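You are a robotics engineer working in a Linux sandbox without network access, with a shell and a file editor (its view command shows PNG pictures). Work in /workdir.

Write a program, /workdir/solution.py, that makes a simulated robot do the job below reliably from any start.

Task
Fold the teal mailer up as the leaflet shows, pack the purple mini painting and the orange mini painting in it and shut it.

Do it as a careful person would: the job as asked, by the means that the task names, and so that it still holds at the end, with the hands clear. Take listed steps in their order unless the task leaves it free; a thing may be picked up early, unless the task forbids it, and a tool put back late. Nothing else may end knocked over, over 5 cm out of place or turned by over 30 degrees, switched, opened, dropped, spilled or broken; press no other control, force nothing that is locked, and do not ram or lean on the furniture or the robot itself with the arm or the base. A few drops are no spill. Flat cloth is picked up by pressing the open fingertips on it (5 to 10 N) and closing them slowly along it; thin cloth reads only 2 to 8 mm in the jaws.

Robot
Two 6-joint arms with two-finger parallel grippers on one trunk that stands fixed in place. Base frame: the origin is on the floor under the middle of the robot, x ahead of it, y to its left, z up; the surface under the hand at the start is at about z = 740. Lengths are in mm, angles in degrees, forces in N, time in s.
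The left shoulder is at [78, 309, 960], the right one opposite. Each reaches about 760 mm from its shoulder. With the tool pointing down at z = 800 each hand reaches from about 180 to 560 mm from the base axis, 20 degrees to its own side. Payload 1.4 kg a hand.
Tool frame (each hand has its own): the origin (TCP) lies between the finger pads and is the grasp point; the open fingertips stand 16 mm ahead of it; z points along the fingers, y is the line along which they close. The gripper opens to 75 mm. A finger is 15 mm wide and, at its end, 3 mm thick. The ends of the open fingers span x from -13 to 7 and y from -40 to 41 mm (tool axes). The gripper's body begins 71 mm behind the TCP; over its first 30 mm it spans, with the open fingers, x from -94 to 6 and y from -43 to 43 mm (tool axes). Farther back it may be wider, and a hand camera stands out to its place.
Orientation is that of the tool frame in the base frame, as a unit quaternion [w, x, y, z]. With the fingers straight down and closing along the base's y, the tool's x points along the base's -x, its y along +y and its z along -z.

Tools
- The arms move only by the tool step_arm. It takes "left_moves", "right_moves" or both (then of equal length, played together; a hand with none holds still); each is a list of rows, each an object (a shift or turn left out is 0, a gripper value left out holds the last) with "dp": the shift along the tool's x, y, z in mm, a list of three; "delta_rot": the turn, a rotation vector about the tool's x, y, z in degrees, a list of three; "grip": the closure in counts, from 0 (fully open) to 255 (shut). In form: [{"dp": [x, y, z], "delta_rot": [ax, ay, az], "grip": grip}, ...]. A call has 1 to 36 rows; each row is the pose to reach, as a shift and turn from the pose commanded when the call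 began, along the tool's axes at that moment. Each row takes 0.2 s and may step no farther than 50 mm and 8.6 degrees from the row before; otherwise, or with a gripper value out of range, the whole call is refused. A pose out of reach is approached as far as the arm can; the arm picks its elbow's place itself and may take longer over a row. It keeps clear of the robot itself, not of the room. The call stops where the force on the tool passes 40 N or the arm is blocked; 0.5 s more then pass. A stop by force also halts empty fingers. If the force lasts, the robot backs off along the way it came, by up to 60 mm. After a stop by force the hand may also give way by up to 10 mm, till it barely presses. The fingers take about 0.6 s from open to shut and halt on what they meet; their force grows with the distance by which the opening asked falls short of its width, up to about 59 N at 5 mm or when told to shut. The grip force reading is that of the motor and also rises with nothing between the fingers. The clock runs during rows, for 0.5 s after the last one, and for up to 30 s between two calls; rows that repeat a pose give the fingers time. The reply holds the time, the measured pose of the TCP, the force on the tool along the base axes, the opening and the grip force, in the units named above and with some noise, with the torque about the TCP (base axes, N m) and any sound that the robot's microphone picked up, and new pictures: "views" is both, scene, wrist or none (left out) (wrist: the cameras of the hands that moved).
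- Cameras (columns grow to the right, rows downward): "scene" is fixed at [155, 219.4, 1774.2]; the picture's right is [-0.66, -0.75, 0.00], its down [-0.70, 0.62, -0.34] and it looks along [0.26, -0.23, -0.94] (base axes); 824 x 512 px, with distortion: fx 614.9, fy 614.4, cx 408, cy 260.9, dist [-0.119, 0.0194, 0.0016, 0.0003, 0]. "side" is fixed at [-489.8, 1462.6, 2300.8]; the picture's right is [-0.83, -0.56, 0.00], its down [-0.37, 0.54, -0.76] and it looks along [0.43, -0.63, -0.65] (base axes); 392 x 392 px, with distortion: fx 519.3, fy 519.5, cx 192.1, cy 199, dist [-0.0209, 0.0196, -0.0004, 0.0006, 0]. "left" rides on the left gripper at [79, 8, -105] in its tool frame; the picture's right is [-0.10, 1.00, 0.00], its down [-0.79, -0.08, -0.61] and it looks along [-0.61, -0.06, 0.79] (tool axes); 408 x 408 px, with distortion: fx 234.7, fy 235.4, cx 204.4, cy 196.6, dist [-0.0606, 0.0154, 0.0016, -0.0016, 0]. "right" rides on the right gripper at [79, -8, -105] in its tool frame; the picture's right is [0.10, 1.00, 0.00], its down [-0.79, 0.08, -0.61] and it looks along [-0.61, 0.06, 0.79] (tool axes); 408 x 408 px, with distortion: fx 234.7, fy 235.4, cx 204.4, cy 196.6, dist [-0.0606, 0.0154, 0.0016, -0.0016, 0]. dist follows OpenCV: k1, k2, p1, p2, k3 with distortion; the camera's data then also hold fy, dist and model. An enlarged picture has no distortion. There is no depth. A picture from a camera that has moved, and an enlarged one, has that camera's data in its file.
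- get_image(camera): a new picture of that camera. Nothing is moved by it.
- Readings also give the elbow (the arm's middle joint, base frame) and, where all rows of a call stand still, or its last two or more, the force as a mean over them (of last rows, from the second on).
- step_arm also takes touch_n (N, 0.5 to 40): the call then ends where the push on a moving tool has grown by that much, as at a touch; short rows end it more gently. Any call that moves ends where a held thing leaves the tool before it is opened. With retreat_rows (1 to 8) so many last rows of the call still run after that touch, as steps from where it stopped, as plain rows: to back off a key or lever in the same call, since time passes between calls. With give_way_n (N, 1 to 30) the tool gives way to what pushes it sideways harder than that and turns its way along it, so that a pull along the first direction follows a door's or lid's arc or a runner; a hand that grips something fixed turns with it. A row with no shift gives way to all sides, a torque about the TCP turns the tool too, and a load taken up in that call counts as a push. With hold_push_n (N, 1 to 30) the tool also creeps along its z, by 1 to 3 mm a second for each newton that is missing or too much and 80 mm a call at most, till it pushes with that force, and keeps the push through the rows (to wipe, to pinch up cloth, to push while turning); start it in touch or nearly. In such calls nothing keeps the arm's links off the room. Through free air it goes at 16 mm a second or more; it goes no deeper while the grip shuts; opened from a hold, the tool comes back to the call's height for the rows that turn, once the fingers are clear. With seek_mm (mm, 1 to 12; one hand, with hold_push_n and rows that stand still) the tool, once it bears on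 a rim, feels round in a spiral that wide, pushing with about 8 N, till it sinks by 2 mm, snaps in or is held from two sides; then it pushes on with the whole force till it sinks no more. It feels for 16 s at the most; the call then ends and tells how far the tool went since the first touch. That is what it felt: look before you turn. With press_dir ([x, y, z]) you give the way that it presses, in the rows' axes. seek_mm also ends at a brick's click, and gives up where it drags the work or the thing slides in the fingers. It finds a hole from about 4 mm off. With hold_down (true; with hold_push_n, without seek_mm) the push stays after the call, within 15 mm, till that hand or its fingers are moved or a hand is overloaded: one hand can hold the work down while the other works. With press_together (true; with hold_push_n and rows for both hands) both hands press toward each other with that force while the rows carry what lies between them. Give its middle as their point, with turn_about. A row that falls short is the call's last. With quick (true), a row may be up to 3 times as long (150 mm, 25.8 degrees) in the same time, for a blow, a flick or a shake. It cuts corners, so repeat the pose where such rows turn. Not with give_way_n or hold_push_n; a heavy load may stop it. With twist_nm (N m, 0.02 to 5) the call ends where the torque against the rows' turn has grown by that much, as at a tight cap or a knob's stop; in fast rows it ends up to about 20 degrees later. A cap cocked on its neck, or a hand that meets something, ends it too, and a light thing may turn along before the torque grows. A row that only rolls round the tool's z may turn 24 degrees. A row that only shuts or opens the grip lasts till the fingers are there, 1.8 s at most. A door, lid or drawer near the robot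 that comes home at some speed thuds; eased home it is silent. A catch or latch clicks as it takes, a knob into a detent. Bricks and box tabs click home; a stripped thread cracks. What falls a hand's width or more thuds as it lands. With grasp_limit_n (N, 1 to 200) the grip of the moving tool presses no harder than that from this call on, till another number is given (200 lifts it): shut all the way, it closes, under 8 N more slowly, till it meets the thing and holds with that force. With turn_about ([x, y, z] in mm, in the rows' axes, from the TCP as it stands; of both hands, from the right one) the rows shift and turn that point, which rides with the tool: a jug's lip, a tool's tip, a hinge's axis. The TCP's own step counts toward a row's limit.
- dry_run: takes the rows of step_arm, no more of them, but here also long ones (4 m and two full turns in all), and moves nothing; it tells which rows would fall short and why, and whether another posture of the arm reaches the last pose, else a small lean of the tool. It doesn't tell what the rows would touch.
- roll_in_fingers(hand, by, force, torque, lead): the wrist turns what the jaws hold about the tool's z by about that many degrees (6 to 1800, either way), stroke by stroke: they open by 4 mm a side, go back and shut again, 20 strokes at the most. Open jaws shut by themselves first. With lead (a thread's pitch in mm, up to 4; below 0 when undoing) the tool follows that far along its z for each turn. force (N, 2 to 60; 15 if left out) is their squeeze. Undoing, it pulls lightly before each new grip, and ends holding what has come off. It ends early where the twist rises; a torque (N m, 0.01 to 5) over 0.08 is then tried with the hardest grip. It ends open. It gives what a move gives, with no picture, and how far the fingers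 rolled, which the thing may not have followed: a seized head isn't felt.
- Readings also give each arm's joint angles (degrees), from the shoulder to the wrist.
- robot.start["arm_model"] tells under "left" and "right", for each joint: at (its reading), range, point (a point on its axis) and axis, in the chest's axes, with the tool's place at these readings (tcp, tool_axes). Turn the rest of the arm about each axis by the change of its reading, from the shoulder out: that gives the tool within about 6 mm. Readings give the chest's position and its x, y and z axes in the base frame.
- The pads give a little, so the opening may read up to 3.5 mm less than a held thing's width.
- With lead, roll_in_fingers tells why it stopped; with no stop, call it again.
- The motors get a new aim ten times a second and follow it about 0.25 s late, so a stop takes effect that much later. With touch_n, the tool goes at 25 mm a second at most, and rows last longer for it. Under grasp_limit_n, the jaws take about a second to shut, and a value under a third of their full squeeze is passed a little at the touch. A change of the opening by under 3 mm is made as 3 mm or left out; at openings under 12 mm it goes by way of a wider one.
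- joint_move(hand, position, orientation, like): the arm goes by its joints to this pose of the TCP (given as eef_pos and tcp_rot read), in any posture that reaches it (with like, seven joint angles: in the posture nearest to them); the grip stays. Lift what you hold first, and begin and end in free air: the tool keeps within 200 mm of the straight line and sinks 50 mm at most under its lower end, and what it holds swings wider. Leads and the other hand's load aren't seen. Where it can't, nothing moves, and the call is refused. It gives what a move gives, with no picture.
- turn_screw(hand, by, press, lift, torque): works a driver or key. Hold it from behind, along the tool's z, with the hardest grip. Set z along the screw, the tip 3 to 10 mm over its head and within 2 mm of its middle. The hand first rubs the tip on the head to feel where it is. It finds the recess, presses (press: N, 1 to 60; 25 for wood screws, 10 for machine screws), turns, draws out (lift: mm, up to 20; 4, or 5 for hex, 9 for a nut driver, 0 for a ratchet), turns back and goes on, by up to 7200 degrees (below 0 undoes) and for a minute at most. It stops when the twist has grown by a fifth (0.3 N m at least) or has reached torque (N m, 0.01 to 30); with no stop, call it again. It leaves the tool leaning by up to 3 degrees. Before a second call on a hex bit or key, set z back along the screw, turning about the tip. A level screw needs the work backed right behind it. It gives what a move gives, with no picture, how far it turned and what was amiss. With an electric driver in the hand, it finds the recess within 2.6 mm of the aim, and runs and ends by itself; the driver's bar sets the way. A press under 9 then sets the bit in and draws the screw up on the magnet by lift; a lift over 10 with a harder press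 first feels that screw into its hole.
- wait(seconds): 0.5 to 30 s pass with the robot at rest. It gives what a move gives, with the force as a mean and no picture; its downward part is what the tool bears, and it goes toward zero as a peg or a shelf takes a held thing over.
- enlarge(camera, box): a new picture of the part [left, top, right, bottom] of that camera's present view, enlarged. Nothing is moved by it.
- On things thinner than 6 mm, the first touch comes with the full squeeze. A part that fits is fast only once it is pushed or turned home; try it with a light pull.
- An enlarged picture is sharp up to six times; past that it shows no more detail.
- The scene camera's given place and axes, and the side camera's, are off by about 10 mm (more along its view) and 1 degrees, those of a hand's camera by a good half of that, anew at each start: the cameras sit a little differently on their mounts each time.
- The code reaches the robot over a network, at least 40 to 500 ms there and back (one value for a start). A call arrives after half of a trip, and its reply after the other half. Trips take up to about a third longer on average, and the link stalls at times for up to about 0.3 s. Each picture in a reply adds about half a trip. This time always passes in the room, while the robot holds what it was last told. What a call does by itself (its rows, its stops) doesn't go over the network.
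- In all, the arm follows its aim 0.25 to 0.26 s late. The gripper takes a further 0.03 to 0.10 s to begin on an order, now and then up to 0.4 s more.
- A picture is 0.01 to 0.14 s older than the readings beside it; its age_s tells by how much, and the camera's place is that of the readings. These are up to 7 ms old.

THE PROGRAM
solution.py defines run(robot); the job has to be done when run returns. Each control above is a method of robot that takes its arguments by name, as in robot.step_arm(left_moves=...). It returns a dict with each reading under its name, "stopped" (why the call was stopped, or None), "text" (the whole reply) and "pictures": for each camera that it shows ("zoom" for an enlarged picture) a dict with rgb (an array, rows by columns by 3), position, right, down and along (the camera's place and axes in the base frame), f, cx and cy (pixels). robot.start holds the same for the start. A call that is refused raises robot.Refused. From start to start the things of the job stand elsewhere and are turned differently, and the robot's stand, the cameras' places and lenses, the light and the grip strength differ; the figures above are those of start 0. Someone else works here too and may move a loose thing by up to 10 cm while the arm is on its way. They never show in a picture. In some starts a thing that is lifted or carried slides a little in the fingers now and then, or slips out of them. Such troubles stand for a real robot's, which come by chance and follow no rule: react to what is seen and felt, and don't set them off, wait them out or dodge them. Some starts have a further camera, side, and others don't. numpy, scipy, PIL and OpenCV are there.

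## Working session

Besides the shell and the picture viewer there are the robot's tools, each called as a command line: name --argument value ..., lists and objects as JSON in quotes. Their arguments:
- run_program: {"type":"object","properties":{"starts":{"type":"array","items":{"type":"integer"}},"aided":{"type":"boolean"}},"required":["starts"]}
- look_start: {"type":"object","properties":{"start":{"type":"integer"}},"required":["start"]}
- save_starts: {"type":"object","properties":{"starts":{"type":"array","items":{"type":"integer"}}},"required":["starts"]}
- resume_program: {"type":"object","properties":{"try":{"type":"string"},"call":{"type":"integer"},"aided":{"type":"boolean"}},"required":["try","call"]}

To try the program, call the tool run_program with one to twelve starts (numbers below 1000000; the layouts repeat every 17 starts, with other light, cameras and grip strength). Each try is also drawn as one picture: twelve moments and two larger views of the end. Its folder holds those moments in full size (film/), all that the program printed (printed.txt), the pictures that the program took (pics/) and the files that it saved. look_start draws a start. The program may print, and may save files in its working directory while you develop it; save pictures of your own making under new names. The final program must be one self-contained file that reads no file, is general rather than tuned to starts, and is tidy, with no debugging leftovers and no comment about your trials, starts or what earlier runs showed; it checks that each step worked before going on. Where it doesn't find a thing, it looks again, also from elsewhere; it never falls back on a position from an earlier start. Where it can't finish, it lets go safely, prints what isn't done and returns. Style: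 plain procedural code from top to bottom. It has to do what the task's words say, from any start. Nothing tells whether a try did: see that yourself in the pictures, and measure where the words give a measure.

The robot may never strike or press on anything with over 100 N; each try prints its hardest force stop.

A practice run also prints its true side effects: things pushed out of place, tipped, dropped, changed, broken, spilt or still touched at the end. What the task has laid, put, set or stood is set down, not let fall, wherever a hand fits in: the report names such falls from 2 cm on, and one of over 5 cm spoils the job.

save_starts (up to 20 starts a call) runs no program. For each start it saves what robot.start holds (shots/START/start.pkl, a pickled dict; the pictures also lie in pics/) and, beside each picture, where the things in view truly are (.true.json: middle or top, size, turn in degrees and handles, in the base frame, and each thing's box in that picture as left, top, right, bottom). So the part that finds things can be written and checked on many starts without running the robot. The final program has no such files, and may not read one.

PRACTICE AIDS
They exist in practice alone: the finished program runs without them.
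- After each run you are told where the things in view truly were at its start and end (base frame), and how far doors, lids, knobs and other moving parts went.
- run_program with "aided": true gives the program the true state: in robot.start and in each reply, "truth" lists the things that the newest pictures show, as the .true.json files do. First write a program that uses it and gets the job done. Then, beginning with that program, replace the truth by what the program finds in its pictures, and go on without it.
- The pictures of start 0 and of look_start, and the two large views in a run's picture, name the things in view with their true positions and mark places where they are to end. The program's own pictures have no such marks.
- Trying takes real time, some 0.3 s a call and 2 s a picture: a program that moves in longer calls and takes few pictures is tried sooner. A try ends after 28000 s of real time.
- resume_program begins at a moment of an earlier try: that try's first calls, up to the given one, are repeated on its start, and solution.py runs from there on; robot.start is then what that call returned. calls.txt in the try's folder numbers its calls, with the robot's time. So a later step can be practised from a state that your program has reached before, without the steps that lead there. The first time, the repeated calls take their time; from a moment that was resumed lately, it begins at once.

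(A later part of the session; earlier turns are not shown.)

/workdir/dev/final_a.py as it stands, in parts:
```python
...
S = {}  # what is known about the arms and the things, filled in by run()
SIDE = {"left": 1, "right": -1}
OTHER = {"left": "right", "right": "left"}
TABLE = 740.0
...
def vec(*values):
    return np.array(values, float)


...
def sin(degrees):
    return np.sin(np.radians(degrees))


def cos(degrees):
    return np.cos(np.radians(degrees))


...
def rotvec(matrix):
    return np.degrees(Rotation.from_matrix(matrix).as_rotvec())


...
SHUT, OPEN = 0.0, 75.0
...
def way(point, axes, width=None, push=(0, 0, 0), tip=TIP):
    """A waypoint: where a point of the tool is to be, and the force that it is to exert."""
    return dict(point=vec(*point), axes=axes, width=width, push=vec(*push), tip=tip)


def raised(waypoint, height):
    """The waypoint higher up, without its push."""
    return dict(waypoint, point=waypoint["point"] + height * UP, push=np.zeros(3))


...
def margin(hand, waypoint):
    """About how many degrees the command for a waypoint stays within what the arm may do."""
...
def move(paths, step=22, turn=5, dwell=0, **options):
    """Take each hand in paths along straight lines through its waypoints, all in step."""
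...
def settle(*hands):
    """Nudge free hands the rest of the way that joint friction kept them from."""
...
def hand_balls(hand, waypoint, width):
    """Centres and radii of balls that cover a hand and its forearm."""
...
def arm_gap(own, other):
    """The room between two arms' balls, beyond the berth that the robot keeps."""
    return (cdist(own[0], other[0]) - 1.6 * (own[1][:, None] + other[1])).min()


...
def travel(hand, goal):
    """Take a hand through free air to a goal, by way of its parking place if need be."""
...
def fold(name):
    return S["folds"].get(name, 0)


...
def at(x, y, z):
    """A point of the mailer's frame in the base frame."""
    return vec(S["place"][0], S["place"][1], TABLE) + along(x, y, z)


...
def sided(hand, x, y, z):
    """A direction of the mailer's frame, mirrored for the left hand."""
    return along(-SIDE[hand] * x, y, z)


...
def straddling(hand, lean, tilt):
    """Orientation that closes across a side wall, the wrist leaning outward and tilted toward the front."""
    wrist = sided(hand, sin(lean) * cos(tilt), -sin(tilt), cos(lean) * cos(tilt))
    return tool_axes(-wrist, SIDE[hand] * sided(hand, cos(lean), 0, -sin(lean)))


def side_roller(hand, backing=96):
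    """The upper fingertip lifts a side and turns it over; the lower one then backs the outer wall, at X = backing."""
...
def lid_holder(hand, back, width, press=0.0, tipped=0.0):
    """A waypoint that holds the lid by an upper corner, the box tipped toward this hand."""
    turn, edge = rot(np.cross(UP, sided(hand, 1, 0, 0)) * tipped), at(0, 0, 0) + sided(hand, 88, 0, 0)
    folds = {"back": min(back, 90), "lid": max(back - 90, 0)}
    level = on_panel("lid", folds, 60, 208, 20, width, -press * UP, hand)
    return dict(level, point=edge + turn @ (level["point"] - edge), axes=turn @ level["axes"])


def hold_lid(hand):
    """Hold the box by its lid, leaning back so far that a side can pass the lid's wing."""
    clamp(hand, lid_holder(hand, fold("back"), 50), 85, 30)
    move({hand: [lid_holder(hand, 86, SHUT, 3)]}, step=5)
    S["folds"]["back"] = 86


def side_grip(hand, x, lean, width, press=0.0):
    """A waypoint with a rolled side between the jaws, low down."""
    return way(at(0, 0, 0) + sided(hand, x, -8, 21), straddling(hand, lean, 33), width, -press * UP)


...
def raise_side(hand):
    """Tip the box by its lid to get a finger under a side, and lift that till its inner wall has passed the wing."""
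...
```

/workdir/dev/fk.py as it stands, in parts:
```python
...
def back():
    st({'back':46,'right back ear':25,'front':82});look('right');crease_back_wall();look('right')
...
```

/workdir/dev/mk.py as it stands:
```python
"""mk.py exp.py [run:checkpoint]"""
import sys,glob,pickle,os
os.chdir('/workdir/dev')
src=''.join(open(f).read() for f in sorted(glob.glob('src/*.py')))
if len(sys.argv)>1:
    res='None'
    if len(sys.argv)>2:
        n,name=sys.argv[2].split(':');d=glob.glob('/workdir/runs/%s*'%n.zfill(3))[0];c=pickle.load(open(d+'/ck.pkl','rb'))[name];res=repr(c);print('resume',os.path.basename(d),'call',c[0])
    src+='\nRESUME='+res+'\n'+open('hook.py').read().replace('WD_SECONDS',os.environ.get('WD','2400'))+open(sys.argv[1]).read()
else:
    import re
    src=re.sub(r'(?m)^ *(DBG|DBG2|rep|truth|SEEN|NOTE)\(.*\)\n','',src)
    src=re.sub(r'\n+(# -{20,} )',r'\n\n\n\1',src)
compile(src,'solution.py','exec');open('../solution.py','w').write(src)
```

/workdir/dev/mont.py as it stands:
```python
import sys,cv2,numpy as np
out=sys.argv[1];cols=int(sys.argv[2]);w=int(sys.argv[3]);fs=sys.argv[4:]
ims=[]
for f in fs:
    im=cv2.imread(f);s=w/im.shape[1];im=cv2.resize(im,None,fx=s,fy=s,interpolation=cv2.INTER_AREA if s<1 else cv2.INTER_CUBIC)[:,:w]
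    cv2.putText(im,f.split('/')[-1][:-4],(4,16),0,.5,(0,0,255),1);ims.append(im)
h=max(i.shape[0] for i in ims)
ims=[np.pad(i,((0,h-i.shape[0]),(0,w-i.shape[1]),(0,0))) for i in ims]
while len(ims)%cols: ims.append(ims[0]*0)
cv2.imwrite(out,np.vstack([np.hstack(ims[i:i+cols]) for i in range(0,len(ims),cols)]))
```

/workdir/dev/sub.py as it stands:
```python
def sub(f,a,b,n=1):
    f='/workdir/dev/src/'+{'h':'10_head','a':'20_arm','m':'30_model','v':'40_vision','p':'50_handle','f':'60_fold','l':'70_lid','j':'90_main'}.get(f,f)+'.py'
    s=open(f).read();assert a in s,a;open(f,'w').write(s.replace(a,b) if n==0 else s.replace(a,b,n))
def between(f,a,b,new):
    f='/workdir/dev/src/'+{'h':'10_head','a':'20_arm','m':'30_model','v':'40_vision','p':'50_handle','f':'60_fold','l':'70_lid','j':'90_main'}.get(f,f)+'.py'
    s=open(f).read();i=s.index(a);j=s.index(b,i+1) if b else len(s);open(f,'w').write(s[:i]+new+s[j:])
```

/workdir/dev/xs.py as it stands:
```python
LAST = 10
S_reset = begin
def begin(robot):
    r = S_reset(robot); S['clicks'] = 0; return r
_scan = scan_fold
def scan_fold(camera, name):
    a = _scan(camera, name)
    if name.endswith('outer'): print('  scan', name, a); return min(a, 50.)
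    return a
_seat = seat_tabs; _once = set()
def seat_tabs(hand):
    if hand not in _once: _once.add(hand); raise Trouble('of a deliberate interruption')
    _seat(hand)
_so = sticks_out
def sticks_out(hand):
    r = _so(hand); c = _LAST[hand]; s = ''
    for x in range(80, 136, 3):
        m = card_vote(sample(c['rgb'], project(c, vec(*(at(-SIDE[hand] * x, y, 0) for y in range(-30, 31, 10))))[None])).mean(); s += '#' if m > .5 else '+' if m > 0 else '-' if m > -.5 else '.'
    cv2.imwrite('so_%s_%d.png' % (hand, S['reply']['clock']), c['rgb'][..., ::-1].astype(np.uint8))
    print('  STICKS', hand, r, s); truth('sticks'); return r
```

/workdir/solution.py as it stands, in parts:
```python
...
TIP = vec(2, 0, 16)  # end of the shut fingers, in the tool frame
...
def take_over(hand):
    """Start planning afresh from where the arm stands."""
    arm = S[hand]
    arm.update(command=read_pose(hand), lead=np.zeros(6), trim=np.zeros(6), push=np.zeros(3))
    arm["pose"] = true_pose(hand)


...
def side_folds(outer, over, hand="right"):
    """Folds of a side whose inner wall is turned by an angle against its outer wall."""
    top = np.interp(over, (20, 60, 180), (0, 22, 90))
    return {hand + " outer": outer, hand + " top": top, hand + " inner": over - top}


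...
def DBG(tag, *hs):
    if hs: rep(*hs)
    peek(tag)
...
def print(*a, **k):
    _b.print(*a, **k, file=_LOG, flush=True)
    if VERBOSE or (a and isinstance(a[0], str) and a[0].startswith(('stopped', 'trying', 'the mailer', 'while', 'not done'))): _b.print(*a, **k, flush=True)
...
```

resume_program --try "106_start108" --call 497 --aided true

```text
start 108: the program ran to its end; ended at 2800 s after 921 calls; force stops 0; side effects: none; picture: runs/107_start108/film.png
truly, at the start (base frame, mm): teal mailer middle [454.0, 139.0, 741.0], turned 49.0 degrees; purple mini painting middle [551.0, -137.0, 749.0], turned 64.0 degrees; teal mailer inside top [451.0, 141.0, 743.0], turned 49.0 degrees; orange mini painting middle [407.0, -123.0, 749.0], turned 76.0 degrees; teal mailer left back ear middle [317.0, 113.0, 741.0], turned to 0.0 degrees (shut 90.0, open 0.0); teal mailer left lid wing middle [257.0, 178.0, 741.0], turned to 0.0 degrees (shut 90.0, open 0.0); teal mailer left inner wall middle [330.0, -4.0, 741.0], turned to 0.0 degrees (shut 90.0, open 0.0); teal mailer back wall middle [388.0, 197.0, 741.0], turned to -0.0 degrees (shut 90.0, open 0.0); teal mailer left outer wall middle [375.0, 48.0, 741.0], turned to -0.0 degrees (shut 90.0, open 0.0); teal mailer left wall top middle [352.0, 22.0, 741.0], turned to 0.0 degrees (shut 90.0, open 0.0); teal mailer lid middle [323.0, 253.0, 741.0], turned to -0.0 degrees (shut 90.0, open 0.0); teal mailer left front ear middle [447.0, -1.0, 741.0], turned to -0.0 degrees (shut 90.0, open 0.0); teal mailer tuck flap middle [260.0, 308.0, 741.0], turned to -0.0 degrees (shut 90.0, open 0.0); teal mailer right back ear middle [461.0, 279.0, 741.0], turned to 0.0 degrees (shut 90.0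, open 0.0); teal mailer right lid wing middle [388.0, 329.0, 741.0], turned to 0.0 degrees (shut 90.0, open 0.0); teal mailer front wall middle [520.0, 81.0, 741.0], turned to 0.0 degrees (shut 90.0, open 0.0)
truly, at the end (base frame, mm): teal mailer middle [371.0, -71.0, 741.0], turned -115.0 degrees; purple mini painting middle [331.0, -332.0, 749.0], turned 0.0 degrees; teal mailer inside top [375.0, -73.0, 743.0], turned -115.0 degrees; orange mini painting middle [526.0, -331.0, 749.0], turned 0.0 degrees; teal mailer right lid wing middle [410.0, -199.0, 855.0], turned to -6.6 degrees (shut 90.0, open 0.0); teal mailer right inner wall middle [318.0, -185.0, 791.0], turned to 47.8 degrees (shut 90.0, open 0.0); teal mailer right wall top middle [309.0, -205.0, 766.0], turned to 68.1 degrees (shut 90.0, open 0.0); teal mailer tuck flap middle [468.0, -116.0, 936.0], turned to -0.3 degrees (shut 90.0, open 0.0); teal mailer right back ear middle [370.0, -172.0, 777.0], turned to 73.6 degrees (shut 90.0, open 0.0); teal mailer right front ear middle [303.0, -136.0, 774.0], turned to 84.5 degrees (shut 90.0, open 0.0); teal mailer right outer wall middle [321.0, -178.0, 752.0], turned to 19.7 degrees (shut 90.0, open 0.0); teal mailer lid middle [449.0, -107.0, 856.0], turned to 0.8 degrees (shut 90.0, open 0.0); teal mailer back wall middle [430.0, -98.0, 772.0], turned to 75.0 degrees (shut 90.0, open 0.0); teal mailer front wall middle [317.0, -46.0, 773.0], turned to 84.3 degrees (shut 90.0, open 0.0); teal mailer left lid wing middle [491.0, -16.0, 856.0], turned to 1.3 degrees (shut 90.0, open 0.0); teal mailer left back ear middle [442.0, -12.0, 777.0], turned to 93.2 degrees (shut 90.0, open 0.0)
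truly, parts that move: teal mailer left back ear turns from 90 (shut) to 0 (open) degrees: 0 at the start, -5 to 161.1 on the way, 93.2 at the end; teal mailer left lid wing turns from 90 (shut) to 0 (open) degrees: 0 at the start, -0.5 to 8.2 on the way, 1.3 at the end; teal mailer left inner wall turns from 90 (shut) to 0 (open) degrees: 0 at the start, 0 to 0.2 on the way, 0.2 at the end; teal mailer back wall turns from 90 (shut) to 0 (open) degrees: -0 at the start, -0.4 to 124.7 on the way, 75 at the end; teal mailer left outer wall turns from 90 (shut) to 0 (open) degrees: -0 at the start, -0.1 to 5.3 on the way, 0.3 at the end; teal mailer left wall top turns from 90 (shut) to 0 (open) degrees: 0 at the start, 0 to 2.5 on the way, 0.6 at the end; teal mailer lid turns from 90 (shut) to 0 (open) degrees: -0 at the start, -3.5 to 11 on the way, 0.8 at the end; teal mailer left front ear turns from 90 (shut) to 0 (open) degrees: -0 at the start, -13.4 to 163.2 on the way, 94.2 at the end
trying again, as of a deliberate interruption
trying again, as the right side would not lock
trying again, as the right side would not lock
stopped, as a move was cut short: out of reach
not done: locking the right side; locking the left side; packing the purple painting; packing the orange painting; folding the right wing and the flap in; folding the left wing in; shutting the lid; taking the hands away
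while freeing the right hand, a move was cut short: out of reach
```

```bash
cd /workdir; cp dev/final_a.py solution.py; d=$(ls -d runs/107_*); grep -E "STICKS|sticks|scan|heard|=====|trying|stopped|LACK|FORCE" $d/log.txt | cut -c1-200; cd dev; python3 mont.py /tmp/so.png 4 300 ../$d/so_*.png
```

```text
trying again, as of a deliberate interruption
  scan right outer 48.0
  STICKS right True ###############---.
  T1170 sticks box [374.0, 31.0, 741.0] -89.0 0 BW=80 FW=84 LBE=94 LFE=95 RBE=89 RFE=88 RIW=33 RLW=-6 ROW=50 RWTp=57
  scan right outer 9.0
  STICKS right True ############.######
  T1283 sticks box [367.0, 35.0, 741.0] -88.0 0 BW=80 FW=84 LBE=94 LFE=95 RBE=88 RFE=88 RIW=32 RLW=-6 ROW=14 RWTp=67
  scan right outer 9.0
  STICKS right True ###########--######
  T1413 sticks box [374.0, 31.0, 741.0] -88.0 0 BW=80 FW=82 LBE=94 LFE=95 RBE=88 RFE=89 RIW=32 RLW=-6 ROW=13 RWTp=68
  scan right outer 7.0
  STICKS right True ##############+.###
  T1531 sticks box [371.0, 35.0, 741.0] -87.0 0 BW=80 FW=84 LBE=94 LFE=95 RBE=90 RFE=90 RIW=30 RLW=-6 ROW=13 RWTp=63
  scan right outer 8.0
  STICKS right True ############+.#####
  T1641 sticks box [367.0, 38.0, 741.0] -86.0 0 BW=80 FW=84 LBE=94 LFE=95 RBE=90 RFE=88 RIW=32 RLW=-6 ROW=12 RWTp=67
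trying again, as the right side would not lock
  scan right outer 6.0
  STICKS right True ##############.####
  T1792 sticks box [370.0, 28.0, 741.0] -87.0 0 BW=80 FW=84 LBE=94 LFE=95 RBE=86 RFE=86 RIW=32 RLW=-6 ROW=12 RWTp=62
  scan right outer 11.0
  STICKS right True #########-.########
  T1921 sticks box [370.0, 30.0, 741.0] -86.0 0 BW=80 FW=82 LBE=93 LFE=94 RBE=78 RFE=88 RIW=34 RLW=-6 ROW=12 RWTp=68
  scan right outer 8.0
  STICKS right True ###########+.+#####
  T2052 sticks box [372.0, 30.0, 741.0] -87.0 0 BW=80 FW=83 LBE=93 LFE=94 RBE=86 RFE=86 RIW=34 RLW=-7 ROW=12 RWTp=67
  scan right outer 12.0
  STICKS right True ########+-#########
  T2174 sticks box [371.0, 31.0, 741.0] -85.0 0 BW=80 FW=73 LBE=93 LFE=94 RBE=90 RFE=71 RIW=34 RLW=-7 ROW=15 RWTp=68
  scan right outer 8.0
  STICKS right True ###########--######
  T2341 sticks box [362.0, 28.0, 741.0] -81.0 0 BW=80 FW=84 LBE=93 LFE=94 RBE=75 RFE=86 RIW=42 RLW=-6 ROW=11 RWTp=60
trying again, as the right side would not lock
  scan right outer 10.0
  STICKS right True #########-#########
  T2488 sticks box [371.0, 27.0, 741.0] -86.0 0 BW=80 FW=84 LBE=93 LFE=94 RBE=87 RFE=86 RIW=44 RLW=-6 ROW=11 RWTp=63
  scan right outer 9.0
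  STICKS right True ##########+.#######
  T2604 sticks box [365.0, 29.0, 741.0] -84.0 0 BW=80 FW=84 LBE=93 LFE=94 RBE=89 RFE=85 RIW=42 RLW=-6 ROW=11 RWTp=60
  scan right outer 7.0
  STICKS right True ##+#########--#####
  T2742 sticks box [370.0, 28.0, 741.0] -87.0 0 BW=80 FW=84 LBE=93 LFE=94 RBE=74 RFE=89 RIW=42 RLW=-6 ROW=11 RWTp=60
stopped, as a move was cut short: out of reach
```

View /tmp/so.png

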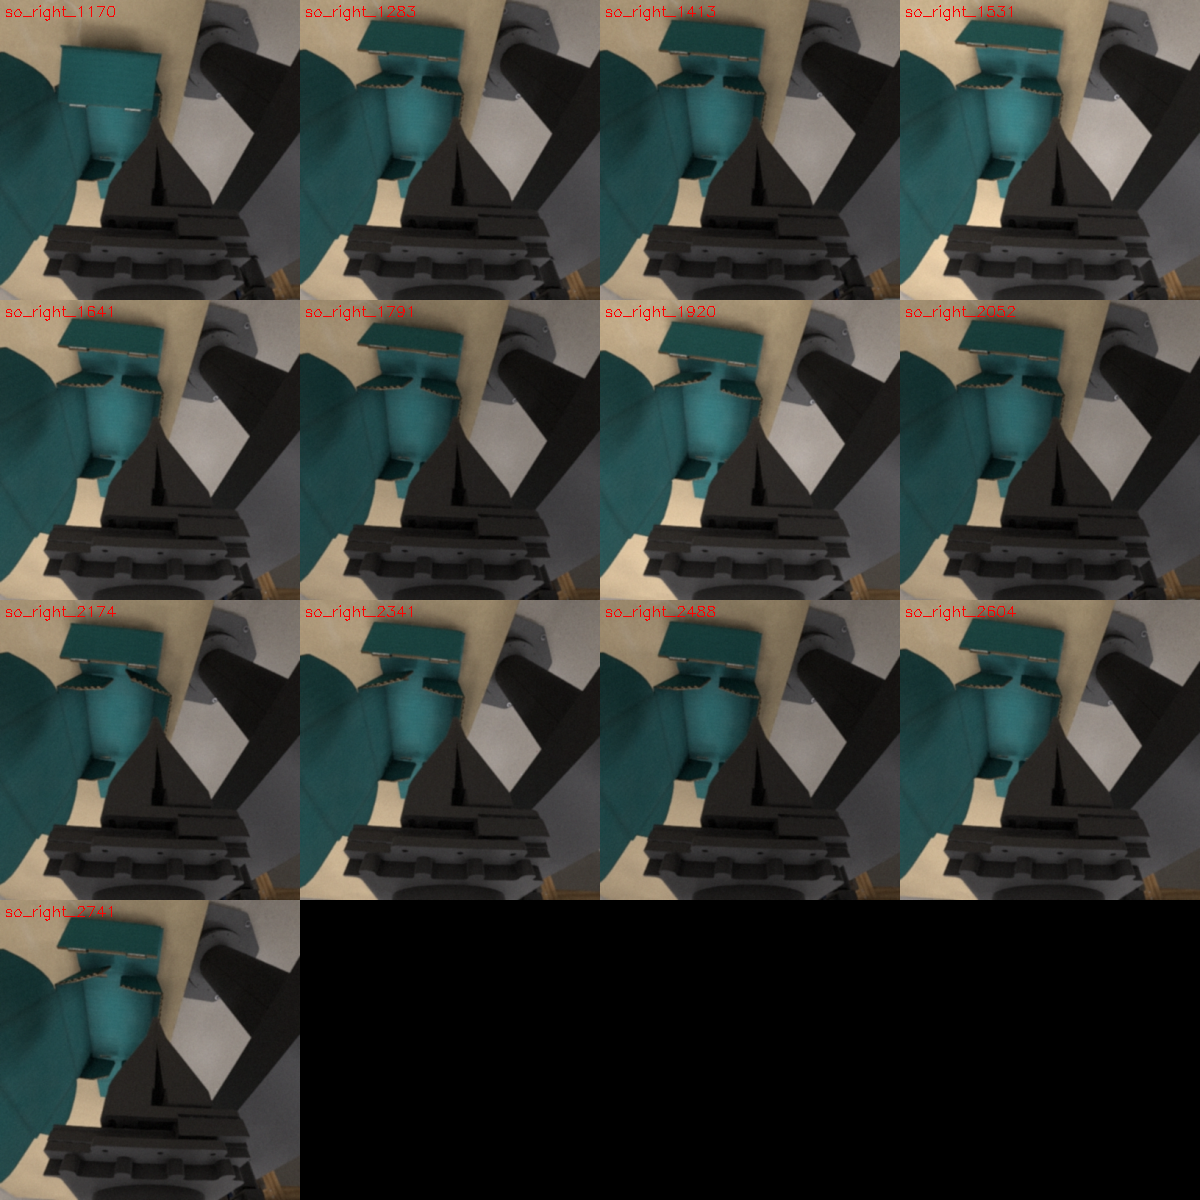

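```bash
cd /workdir; d=$(ls -d runs/107_*); awk '/deliberate/{p=1} p' $d/log.txt | head -42 | cut -c1-230 | sed 's/LBE=[0-9]* LFE=[0-9]* //'; echo; grep -A14 "trying" runs/097_start26/log.txt | head -30 | cut -c1-230| sed 's/LBE=[0-9]* LFE=[0-9]* //'
```

```text
trying again, as of a deliberate interruption
  scan right outer 48.0
  see [363.6  33.9 -88.8] {'front': 86, 'back': 78, 'right outer': 48}
  T1166 seen box [374.0, 31.0, 741.0] -89.0 0 BW=80 FW=84 RBE=89 RFE=88 RIW=33 RLW=-6 ROW=50 RWTp=57
  STICKS right True ###############---.
  T1170 sticks box [374.0, 31.0, 741.0] -89.0 0 BW=80 FW=84 RBE=89 RFE=88 RIW=33 RLW=-6 ROW=50 RWTp=57
   t1192 r [58.8 -9.9 96.7] e[0.7 5.1 5. ] o49.7/0.1
  T1192 entered box [367.0, 37.0, 743.0] -89.0 1 BW=83 FW=81 RBE=109 RFE=106 RIW=44 RLW=-6 ROW=26 RWTp=93
[164:F1.6 e-1,5,6][164:F2.0 e-1,4,5][176:F2.0 e1,2,1][188:F1.9 e1,1,-1][200:F1.5 e3,-1,-4][212:F0.7 e3,-2,-3][224:F0.7 e2,-3,-2][236:F0.6 e1,-2,-1][247:F0.6 e-0,-1,0][259:F0.7 e-0,0,0]   t1207 r [67.1 -9.6 24.4] e[-0.2  0.5  0.2] 
  T1207 rolled box [366.0, 34.0, 742.0] -88.0 0 BW=88 FW=81 L=4 RBE=104 RFE=102 RIW=56 RLW=-6 ROW=12 RWTp=114
   t1214 r [84.1 -8.4 22. ] e[-0.9 -0.4  1. ] o2.8/27.1
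  T1214 squeezed box [366.0, 34.0, 742.0] -88.0 0 BW=88 FW=80 L=5 RBE=93 RFE=93 RIW=46 RLW=-6 ROW=8 RWTp=102
   t1216 r [ 89.9 -10.9  20.3] e[ 1.6 -2.9 -0.7] o8.0/50.2
  T1216 rocked box [365.0, 35.0, 741.0] -89.0 0 BW=88 FW=82 L=4 RBE=85 RFE=86 RIW=46 RLW=-6 RWTp=99
   t1219 r [ 94.2 -11.   20. ] e[ 3.5 -3.  -1. ] o11.3/49.9
  T1219 rocked box [365.0, 36.0, 741.0] -89.0 0 BW=88 FW=83 L=4 RBE=82 RFE=83 RIW=45 RLW=-6 RWTp=95
   t1228 r [ 90.1 -10.6  18.8] e[ 1.9 -2.6 -2.2] o7.7/50.4
  T1228 rocked box [364.0, 36.0, 742.0] -90.0 0 BW=88 FW=84 L=5 RBE=85 RFE=86 RIW=32 RLW=-6 ROW=13 RWTp=67
   t1230 r [ 95.6 -10.8  18.1] e[ 4.9 -2.8 -2.9] o11.6/50.1
  T1230 rocked box [364.0, 36.0, 741.0] -90.0 0 BW=88 FW=85 L=4 RBE=80 RFE=81 RIW=32 RLW=-6 ROW=13 RWTp=67
   t1239 r [90.5 -9.5 18.9] e[ 2.3 -1.5 -2.1] o7.7/50.5
  T1239 rocked box [365.0, 35.0, 742.0] -89.0 0 BW=89 FW=84 L=4 RBE=84 RFE=85 RIW=32 RLW=-6 ROW=13 RWTp=67
   t1242 r [95.9 -9.8 18. ] e[ 5.2 -1.8 -3. ] o11.3/50.0
  T1242 rocked box [365.0, 36.0, 741.0] -90.0 0 BW=89 FW=86 L=4 RBE=80 RFE=81 RIW=32 RLW=-6 ROW=13 RWTp=67
   t1261 r [ 88.5 -24.7  59.6] e[ 2.1 -5.5 -7.4] o0.0/37.0
  T1261 pressed 19 box [366.0, 35.0, 741.0] -89.0 0 BW=89 FW=86 L=4 RBE=88 RFE=88 RIW=32 RLW=-6 ROW=13 RWTp=67
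  T1270 rest box [367.0, 35.0, 741.0] -88.0 0 BW=80 FW=84 RBE=88 RFE=88 RIW=32 RLW=-6 ROW=14 RWTp=67
  scan right outer 9.0
  see [357.1  38.8 -87.5] {'front': 86, 'back': 78, 'right outer': 9}
  T1279 seen box [367.0, 35.0, 741.0] -88.0 0 BW=80 FW=84 RBE=88 RFE=88 RIW=32 RLW=-6 ROW=14 RWTp=67
  STICKS right True ############.######
  T1283 sticks box [367.0, 35.0, 741.0] -88.0 0 BW=80 FW=84 RBE=88 RFE=88 RIW=32 RLW=-6 ROW=14 RWTp=67
  see [367.7  22.1 -90.3] {'front': 85, 'back': 78}
  T1301 seen box [378.0, 20.0, 741.0] -90.0 0 BW=78 FW=84 RBE=88 RFE=88 RIW=32 RLW=-6 ROW=14 RWTp=67
   t1326 r [ 61.5 -11.3  92.1] e[3.4 3.7 0.4] o50.0/0.0
  T1326 entered box [377.0, 29.0, 741.0] -90.0 0 BW=85 FW=83 RBE=106 RFE=103 RIW=40 RLW=-6 ROW=23 RWTp=99
[164:F1.3 e2,4,1][176:F1.1 e1,3,0][188:F1.2 e1,2,1][200:F1.0 e1,-1,-2][212:F0.5 e2,-2,-4][224:F0.4 e2,-2,-2][236:F0.4 e1,-1,-1][247:F0.3 e1,-1,-0][259:F0.4 e-1,1,1]   t1339 r [66.6 -9.4 25. ] e[-0.7  0.7  0.8] o21.0/0.1
  T1339 rolled box [377.0, 29.0, 741.0] -90.0 0 BW=92 FW=83 RBE=98 RFE=96 RIW=53 RLW=-6 ROW=5 RWTp=115
   t1345 r [81.2 -7.3 23. ] e[-3.8  0.7  2. ] o2.6/27.1
  T1345 squeezed box [376.0, 27.0, 742.0] -89.0 0 BW=91 FW=82 RBE=91 RFE=90 RIW=32 RLW=-6 ROW=12 RWTp=68
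   t1348 r [ 78.7 -12.6  19.2] e[-9.6 -4.6 -1.8] o6.7/50.3
  T1348 rocked box [373.0, 30.0, 741.0] -92.0 0 BW=91 FW=86 RBE=91 RFE=89 RIW=32 RLW=-6 ROW=12 RWTp=68
```

```bash
cd /workdir/dev; python3 - <<'EOF'
from sub import *
between('f','def roll_side(hand):','    move({holder: [lid_holder(holder, 90 if locked','''def side_lifter(hand, angle, out=0):
    """The lower fingertip is under a side's outer wall, and the jaws have room for its bent inner wall."""
    lean, width = (np.interp(angle, (0, 30, 50, 88), values) for values in ((54, 62, 60, 52), (OPEN, OPEN, OPEN, 52)))
    point = sided(hand, 90 + 50 * cos(angle) + out, -12, max(5, 50 * sin(angle)))
    return way(at(0, 0, 0) + point, straddling(hand, lean, 30), width, tip=vec(2, SIDE[hand] * (width / 2 + 1.5), 16))


def raise_sprung_side(hand):
    """Stand a side up again that was rolled and has sprung back."""
    holder, first = OTHER[hand], max(0, fold(hand + " outer") - 22)
    travel(hand, raised(side_lifter(hand, first, 55), 25))
    hold_lid(holder)
    move({hand: [side_lifter(hand, first, 45)], holder: [lid_holder(holder, 86, SHUT, 6)]}, step=8)
    settle(hand)
    move({hand: [side_lifter(hand, angle) for angle in np.linspace(first, 88, 12)]}, step=6)
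    DBG('lifted', hand)


def roll_side(hand):
    """Raise a side, roll its inner wall over the ears and lock its tabs in the base, from whatever state it is in."""
    holder, clicks = OTHER[hand], S["clicks"]
    rolled, sprung = fold(hand + " outer") > 75, fold(hand + " inner") > 45
    roller = side_roller(hand, 91 if sprung else 96)
    if rolled:
        entry = side_grip(hand, 76, 0, 40)
        travel(hand, dict(entry, point=entry["point"] + sided(hand, 0, -10, 65)))
        hold_lid(holder)
        move({hand: [entry], holder: [lid_holder(holder, 86, SHUT, 6)]}, step=6)
        DBG('entered', hand)
    elif sprung:
        raise_sprung_side(hand)
    else:
        raise_side(hand)
''')
EOF
python3 mk.py; cp ../solution.py /tmp/cand.py; cp final_a.py ../solution.py; cat > /tmp/v.py <<'EOF'
import sys; sys.path.insert(0,'/tmp')
from cand import *
np.set_printoptions(precision=1,suppress=True,linewidth=200)
for h in SIDE: S[h]=dict(zero=np.zeros(6))
for hand in SIDE:
  for a,o in ((0,55),(0,0),(15,0),(28,55),(28,0),(50,0),(70,0),(88,0)):
    out=[]
    for place in ((366,20,-90),(358,0,-95),(374,42,-85),(374,0,-85),(358,42,-95)):
        S['place']=vec(*place); S['folds']={'front':88,'back':86}
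        w=side_lifter(hand,a,o); c,r=hand_balls(hand,w,w['width']); hold=lid_holder(OTHER[hand],86,SHUT,6)
        out.append((round(margin(hand,w)),round(((c[:,2]-r)[r>7]).min()-TABLE),round(arm_gap((c,r),hand_balls(OTHER[hand],hold,3)))))
    print(hand,a,o,out)
  w=side_lifter(hand,88); r=side_roller(hand,91)(164); print((w['point']-w['axes']@w['tip'])-(r['point']-r['axes']@r['tip']),rotvec(w['axes'].T@r['axes']),r['width'])
EOF
python3 /tmp/v.py; grep -n " 127[0-9]\.[0-9] s\| 126[0-9]\.[0-9] s" ../runs/107_start108/calls.txt
```

```text
left 0 55 [(11, 3, 223), (15, 3, 223), (7, 3, 223), (7, 3, 223), (15, 3, 223)]
left 0 0 [(11, 3, 175), (14, 3, 175), (9, 3, 175), (9, 3, 175), (14, 3, 175)]
left 15 0 [(11, 10, 175), (14, 10, 175), (9, 10, 175), (9, 10, 175), (14, 10, 175)]
left 28 55 [(11, 19, 221), (15, 19, 221), (7, 19, 221), (7, 19, 221), (15, 19, 221)]
left 28 0 [(11, 19, 172), (14, 19, 172), (9, 19, 172), (9, 19, 172), (14, 19, 172)]
left 50 0 [(11, 35, 156), (13, 35, 156), (9, 35, 156), (9, 35, 156), (13, 35, 156)]
left 70 0 [(11, 44, 145), (13, 44, 145), (10, 44, 145), (10, 44, 145), (13, 44, 145)]
left 88 0 [(11, 49, 136), (13, 49, 136), (10, 49, 136), (10, 49, 136), (13, 49, 136)]
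[3.7 3.5 5.6] [-5.2 -1.6  3.1] 51.07282970160443
right 0 55 [(11, 3, 223), (2, 3, 223), (21, 3, 223), (21, 3, 223), (2, 3, 223)]
right 0 0 [(11, 3, 175), (3, 3, 175), (19, 3, 175), (19, 3, 175), (3, 3, 175)]
right 15 0 [(11, 10, 175), (3, 10, 175), (19, 10, 175), (19, 10, 175), (3, 10, 175)]
right 28 55 [(11, 19, 221), (2, 19, 221), (21, 19, 221), (21, 19, 221), (2, 19, 221)]
right 28 0 [(11, 19, 172), (3, 19, 172), (19, 19, 172), (19, 19, 172), (3, 19, 172)]
right 50 0 [(11, 35, 156), (4, 35, 156), (19, 35, 156), (19, 35, 156), (4, 35, 156)]
right 70 0 [(11, 44, 145), (4, 44, 145), (18, 44, 145), (18, 44, 145), (4, 44, 145)]
right 88 0 [(11, 49, 136), (5, 49, 136), (18, 49, 136), (18, 49, 136), (5, 49, 136)]
[ 3.1 -4.1  5.6] [ 5.2 -1.6 -3.1] 51.07282970160443
613:613 1260.7 s step_arm
614:614 1261.1 s enlarge
615:615 1263.2 s step_arm
616:616 1264.5 s step_arm
617:617 1266.1 s step_arm
618:618 1267.8 s step_arm
619:619 1269.5 s step_arm
620:620 1269.9 s enlarge
621:621 1275.3 s step_arm
622:622 1279.4 s step_arm
623:623 1279.8 s get_image
```

```bash
cd /workdir/dev; python3 - <<'EOF'
from sub import *
sub('f','''    lean, width = (np.interp(angle, (0, 30, 50, 88), values) for values in ((54, 62, 60, 52), (OPEN, OPEN, OPEN, 52)))
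''','''    lean, tilt, width = (np.interp(angle, (0, 30, 50, 88), values) for values in (
        (54, 62, 60, 52), (14, 20, 26, 30), (OPEN, OPEN, OPEN, 52)))
''')
sub('f','straddling(hand, lean, 30), width, tip=vec(2, SIDE','straddling(hand, lean, tilt), width, tip=vec(2, SIDE')
EOF
python3 mk.py; cp ../solution.py /tmp/cand.py; python3 /tmp/v.py | cut -c1-100 | grep -E " (0|28|88) (0|55) "
cp xs.py xs2.py; cat >> xs2.py <<'EOF'
_once.add('right')
def begin(robot):
    r = S_reset(robot); S['clicks'] = 0; S['reply'] = robot.start; S['n0'] = 620
    for h in SIDE: S[h]['tip'] = TIP; take_over(h)
    S['folds'].update(side_folds(50, 107, 'right'), front=84, back=80); S['place'] = vec(360, 35, -88)
    return r
EOF
WD=20000 python3 mk.py xs2.py 106:s8
```

```text
left 0 55 [(20, 3, 222), (25, 3, 222), (15, 3, 222), (15, 3, 222), (25, 3, 222)]
left 0 0 [(20, 3, 173), (23, 3, 173), (17, 3, 173), (17, 3, 173), (23, 3, 173)]
left 28 55 [(16, 19, 221), (21, 19, 221), (12, 19, 221), (12, 19, 221), (21, 19, 221)]
left 28 0 [(16, 19, 171), (20, 19, 171), (13, 19, 171), (13, 19, 171), (20, 19, 171)]
left 88 0 [(11, 49, 136), (13, 49, 136), (10, 49, 136), (10, 49, 136), (13, 49, 136)]
right 0 55 [(20, 3, 222), (10, 3, 222), (30, 3, 222), (30, 3, 222), (10, 3, 222)]
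right 0 0 [(20, 3, 173), (11, 3, 173), (28, 3, 173), (28, 3, 173), (11, 3, 173)]
right 28 55 [(16, 19, 221), (6, 19, 221), (27, 19, 221), (27, 19, 221), (6, 19, 221)]
right 28 0 [(16, 19, 171), (8, 19, 171), (25, 19, 171), (25, 19, 171), (8, 19, 171)]
right 88 0 [(11, 49, 136), (5, 49, 136), (18, 49, 136), (18, 49, 136), (5, 49, 136)]
resume 106_start108 call 497
```

resume_program --try "107_start108" --call 620 --aided true

```text
start 108: the program ran to its end; ended at 1642 s after 185 calls; force stops 0; side effects: none; picture: runs/108_start108/film.png
truly, at the start (base frame, mm): teal mailer middle [454.0, 139.0, 741.0], turned 49.0 degrees; purple mini painting middle [551.0, -137.0, 749.0], turned 64.0 degrees; teal mailer inside top [451.0, 141.0, 743.0], turned 49.0 degrees; orange mini painting middle [407.0, -123.0, 749.0], turned 76.0 degrees; teal mailer left back ear middle [317.0, 113.0, 741.0], turned to 0.0 degrees (shut 90.0, open 0.0); teal mailer left lid wing middle [257.0, 178.0, 741.0], turned to 0.0 degrees (shut 90.0, open 0.0); teal mailer left inner wall middle [330.0, -4.0, 741.0], turned to 0.0 degrees (shut 90.0, open 0.0); teal mailer back wall middle [388.0, 197.0, 741.0], turned to -0.0 degrees (shut 90.0, open 0.0); teal mailer left outer wall middle [375.0, 48.0, 741.0], turned to -0.0 degrees (shut 90.0, open 0.0); teal mailer left wall top middle [352.0, 22.0, 741.0], turned to 0.0 degrees (shut 90.0, open 0.0); teal mailer lid middle [323.0, 253.0, 741.0], turned to -0.0 degrees (shut 90.0, open 0.0); teal mailer left front ear middle [447.0, -1.0, 741.0], turned to -0.0 degrees (shut 90.0, open 0.0); teal mailer tuck flap middle [260.0, 308.0, 741.0], turned to -0.0 degrees (shut 90.0, open 0.0); teal mailer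 right back ear middle [461.0, 279.0, 741.0], turned to 0.0 degrees (shut 90.0, open 0.0); teal mailer right lid wing middle [388.0, 329.0, 741.0], turned to 0.0 degrees (shut 90.0, open 0.0); teal mailer front wall middle [520.0, 81.0, 741.0], turned to 0.0 degrees (shut 90.0, open 0.0)
truly, at the end (base frame, mm): teal mailer middle [379.0, 9.0, 741.0], turned -91.0 degrees; purple mini painting middle [331.0, -332.0, 749.0], turned 0.0 degrees; teal mailer inside top [383.0, 9.0, 743.0], turned -91.0 degrees; orange mini painting middle [526.0, -331.0, 749.0], turned 0.0 degrees; teal mailer left wall top middle [380.0, 95.0, 804.0], turned to 93.8 degrees (shut 90.0, open 0.0); teal mailer left lid wing middle [437.0, 108.0, 860.0], turned to 0.9 degrees (shut 90.0, open 0.0); teal mailer left front ear middle [349.0, 95.0, 772.0], turned to 89.5 degrees (shut 90.0, open 0.0); teal mailer left outer wall middle [380.0, 98.0, 773.0], turned to 89.6 degrees (shut 90.0, open 0.0); teal mailer left inner wall middle [380.0, 91.0, 773.0], turned to 85.6 degrees (shut 90.0, open 0.0); teal mailer tuck flap middle [436.0, 8.0, 942.0], turned to -1.1 degrees (shut 90.0, open 0.0); teal mailer lid middle [435.0, 8.0, 859.0], turned to 0.3 degrees (shut 90.0, open 0.0); teal mailer left back ear middle [412.0, 94.0, 772.0], turned to 89.5 degrees (shut 90.0, open 0.0); teal mailer front wall middle [322.0, 10.0, 773.0], turned to 89.4 degrees (shut 90.0, open 0.0); teal mailer back wall middle [435.0, 8.0, 773.0], turned to 89.8 degrees (shut 90.0, open 0.0); teal mailer right wall top middle [377.0, -76.0, 804.0], turned to 93.9 degrees (shut 90.0, open 0.0); teal mailer right front ear middle [345.0, -75.0, 772.0], turned to 89.5 degrees (shut 90.0, open 0.0)
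truly, parts that move: teal mailer left back ear turns from 90 (shut) to 0 (open) degrees: 0 at the start, 0 to 93.9 on the way, 89.5 at the end; teal mailer left lid wing turns from 90 (shut) to 0 (open) degrees: 0 at the start, 0 to 1.5 on the way, 0.9 at the end; teal mailer left inner wall turns from 90 (shut) to 0 (open) degrees: 0 at the start, 0 to 114.2 on the way, 85.6 at the end; teal mailer back wall turns from 90 (shut) to 0 (open) degrees: -0 at the start, -0 to 92.4 on the way, 89.8 at the end; teal mailer left outer wall turns from 90 (shut) to 0 (open) degrees: -0 at the start, -0 to 90.5 on the way, 89.6 at the end; teal mailer left wall top turns from 90 (shut) to 0 (open) degrees: 0 at the start, 0 to 98.5 on the way, 93.8 at the end; teal mailer lid turns from 90 (shut) to 0 (open) degrees: -0 at the start, -4.2 to 9 on the way, 0.3 at the end; teal mailer left front ear turns from 90 (shut) to 0 (open) degrees: -0 at the start, -0 to 95.2 on the way, 89.5 at the end
trying again, as of a deliberate interruption
the mailer is folded, packed and shut
```

```bash
cd /workdir; cp dev/final_a.py solution.py; d=$(ls -d runs/108_*); grep -E "STICKS|lifted|rolled box|scan|heard|=====|trying|stopped|LACK|FORCE" $d/log.txt | cut -c1-200 | head -40
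```

```text
  scan right outer 10.0
  STICKS right True ###########..######
  T1378 lifted box [377.0, 18.0, 742.0] -90.0 0 BW=84 FW=84 LBE=94 LFE=95 RBE=90 RFE=90 RIW=33 RLW=-6 ROW=90 RWTp=67
[164:F1.3 e2,3,0][176:F1.7 e3,3,1][188:F2.0 e3,0,-1][200:F2.1 e3,-1,-1][212:F1.2 e4,-2,-0][224:F1.3 e4,-2,1][236:F1.4 e3,-1,2][247:F1.4 e2,-1,3]  >> stopped in row 2 (right hand): the held thing left 
  T1396 rolled box [378.0, 18.0, 741.0] -90.0 0 BW=91 FW=84 LBE=94 LFE=95 RBE=90 RFE=90 RIW=73 RLW=-6 ROW=90 RWTp=90
  >> heard: click, click
  scan right outer 93.0
  scan right outer 92.0
  scan right outer 90.0
  STICKS right False ###---.............
===== locking the right side real 513 cpu 7 
  T1514 rolled box [377.0, 12.0, 741.0] -90.0 0 BW=90 FW=88 LBE=92 LFE=91 LIW=62 LOW=90 LWTp=98 RBE=90 RFE=90 RIW=86 RLW=-4 ROW=90 RWTp=94
trying again, as of a deliberate interruption
  scan left outer 47.0
  STICKS left True ###############....
  T1570 lifted box [377.0, 14.0, 745.0] -91.0 3 BW=90 FW=88 LBE=89 LFE=90 LIW=32 LOW=88 LWTp=58 RBE=90 RFE=90 RIW=86 RLW=-4 ROW=90 RWTp=94
  T1585 rolled box [376.0, 12.0, 741.0] -91.0 0 BW=90 FW=88 LBE=90 LFE=90 LIW=69 LOW=90 LWTp=92 RBE=90 RFE=90 RIW=86 ROW=90 RWTp=94
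  >> heard: click, click
  scan left outer 92.0
  STICKS left False ####+..............
===== locking the left side real 809 cpu 11 
```

```bash
cd /workdir/dev; python3 mk.py; python3 /tmp/undef.py; cp ../solution.py final_b.py; md5sum ../solution.py; diff final_a.py final_b.py; grep -nE "DBG|NOTE|truth|open\(|pickle" ../solution.py | grep -v "open_up\|opening" | head
```

```text
undefined set()
unused ['run'] dups []
long 0
be604a4350ad0f81ee3a984ff35a9eed  ../solution.py
1564a1565,1570
> def sticks_out(hand):
>     """Whether a rolled side has sprung back, as seen from above: from the side it would stand edge-on to the camera."""
>     travel(hand, pose(hand, (100, -50, 150), -15, 0, 165))
>     return shows_card(photo(hand), [(-SIDE[hand] * 104, y, 0) for y in range(-30, 31, 10)])
> 
> 
1654a1661,1678
> def side_lifter(hand, angle, out=0):
>     """The lower fingertip is under a side's outer wall, and the jaws have room for its bent inner wall."""
>     lean, tilt, width = (np.interp(angle, (0, 30, 50, 88), values) for values in (
>         (54, 62, 60, 52), (14, 20, 26, 30), (OPEN, OPEN, OPEN, 52)))
>     point = sided(hand, 90 + 50 * cos(angle) + out, -12, max(5, 50 * sin(angle)))
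>     return way(at(0, 0, 0) + point, straddling(hand, lean, tilt), width, tip=vec(2, SIDE[hand] * (width / 2 + 1.5), 16))
> 
> 
> def raise_sprung_side(hand):
>     """Stand a side up again that was rolled and has sprung back."""
>     holder, first = OTHER[hand], max(0, fold(hand + " outer") - 22)
>     travel(hand, raised(side_lifter(hand, first, 55), 25))
>     hold_lid(holder)
>     move({hand: [side_lifter(hand, first, 45)], holder: [lid_holder(holder, 86, SHUT, 6)]}, step=8)
>     settle(hand)
>     move({hand: [side_lifter(hand, angle) for angle in np.linspace(first, 88, 12)]}, step=6)
> 
> 
1660,1662c1684,1686
<     if rolled or sprung:
<         entry = side_grip(hand, 76, 0, 40) if rolled else roller(152)
<         travel(hand, dict(entry, point=entry["point"] + sided(hand, *((0, -10, 65) if rolled else (55, 0, -15)))))
---
>     if rolled:
>         entry = side_grip(hand, 76, 0, 40)
>         travel(hand, dict(entry, point=entry["point"] + sided(hand, 0, -10, 65)))
1664a1689,1690
>     elif sprung:
>         raise_sprung_side(hand)
1936c1962,1963
<         if fold(outer) > 70:
---
>         rolled = fold(hand + " inner") > 45
>         if fold(outer) > 70 or (rolled and not sticks_out(hand)):
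1938c1965,1967
<             if locked(hand):
---
>             if S["clicks"]:
>                 S["locked"].add(hand)
>                 S["clicks"] = 0
1940c1969
<         elif fold(hand + " inner") > 45:
---
>         elif rolled:
1942a1972
>             S["clicks"] = 0
```

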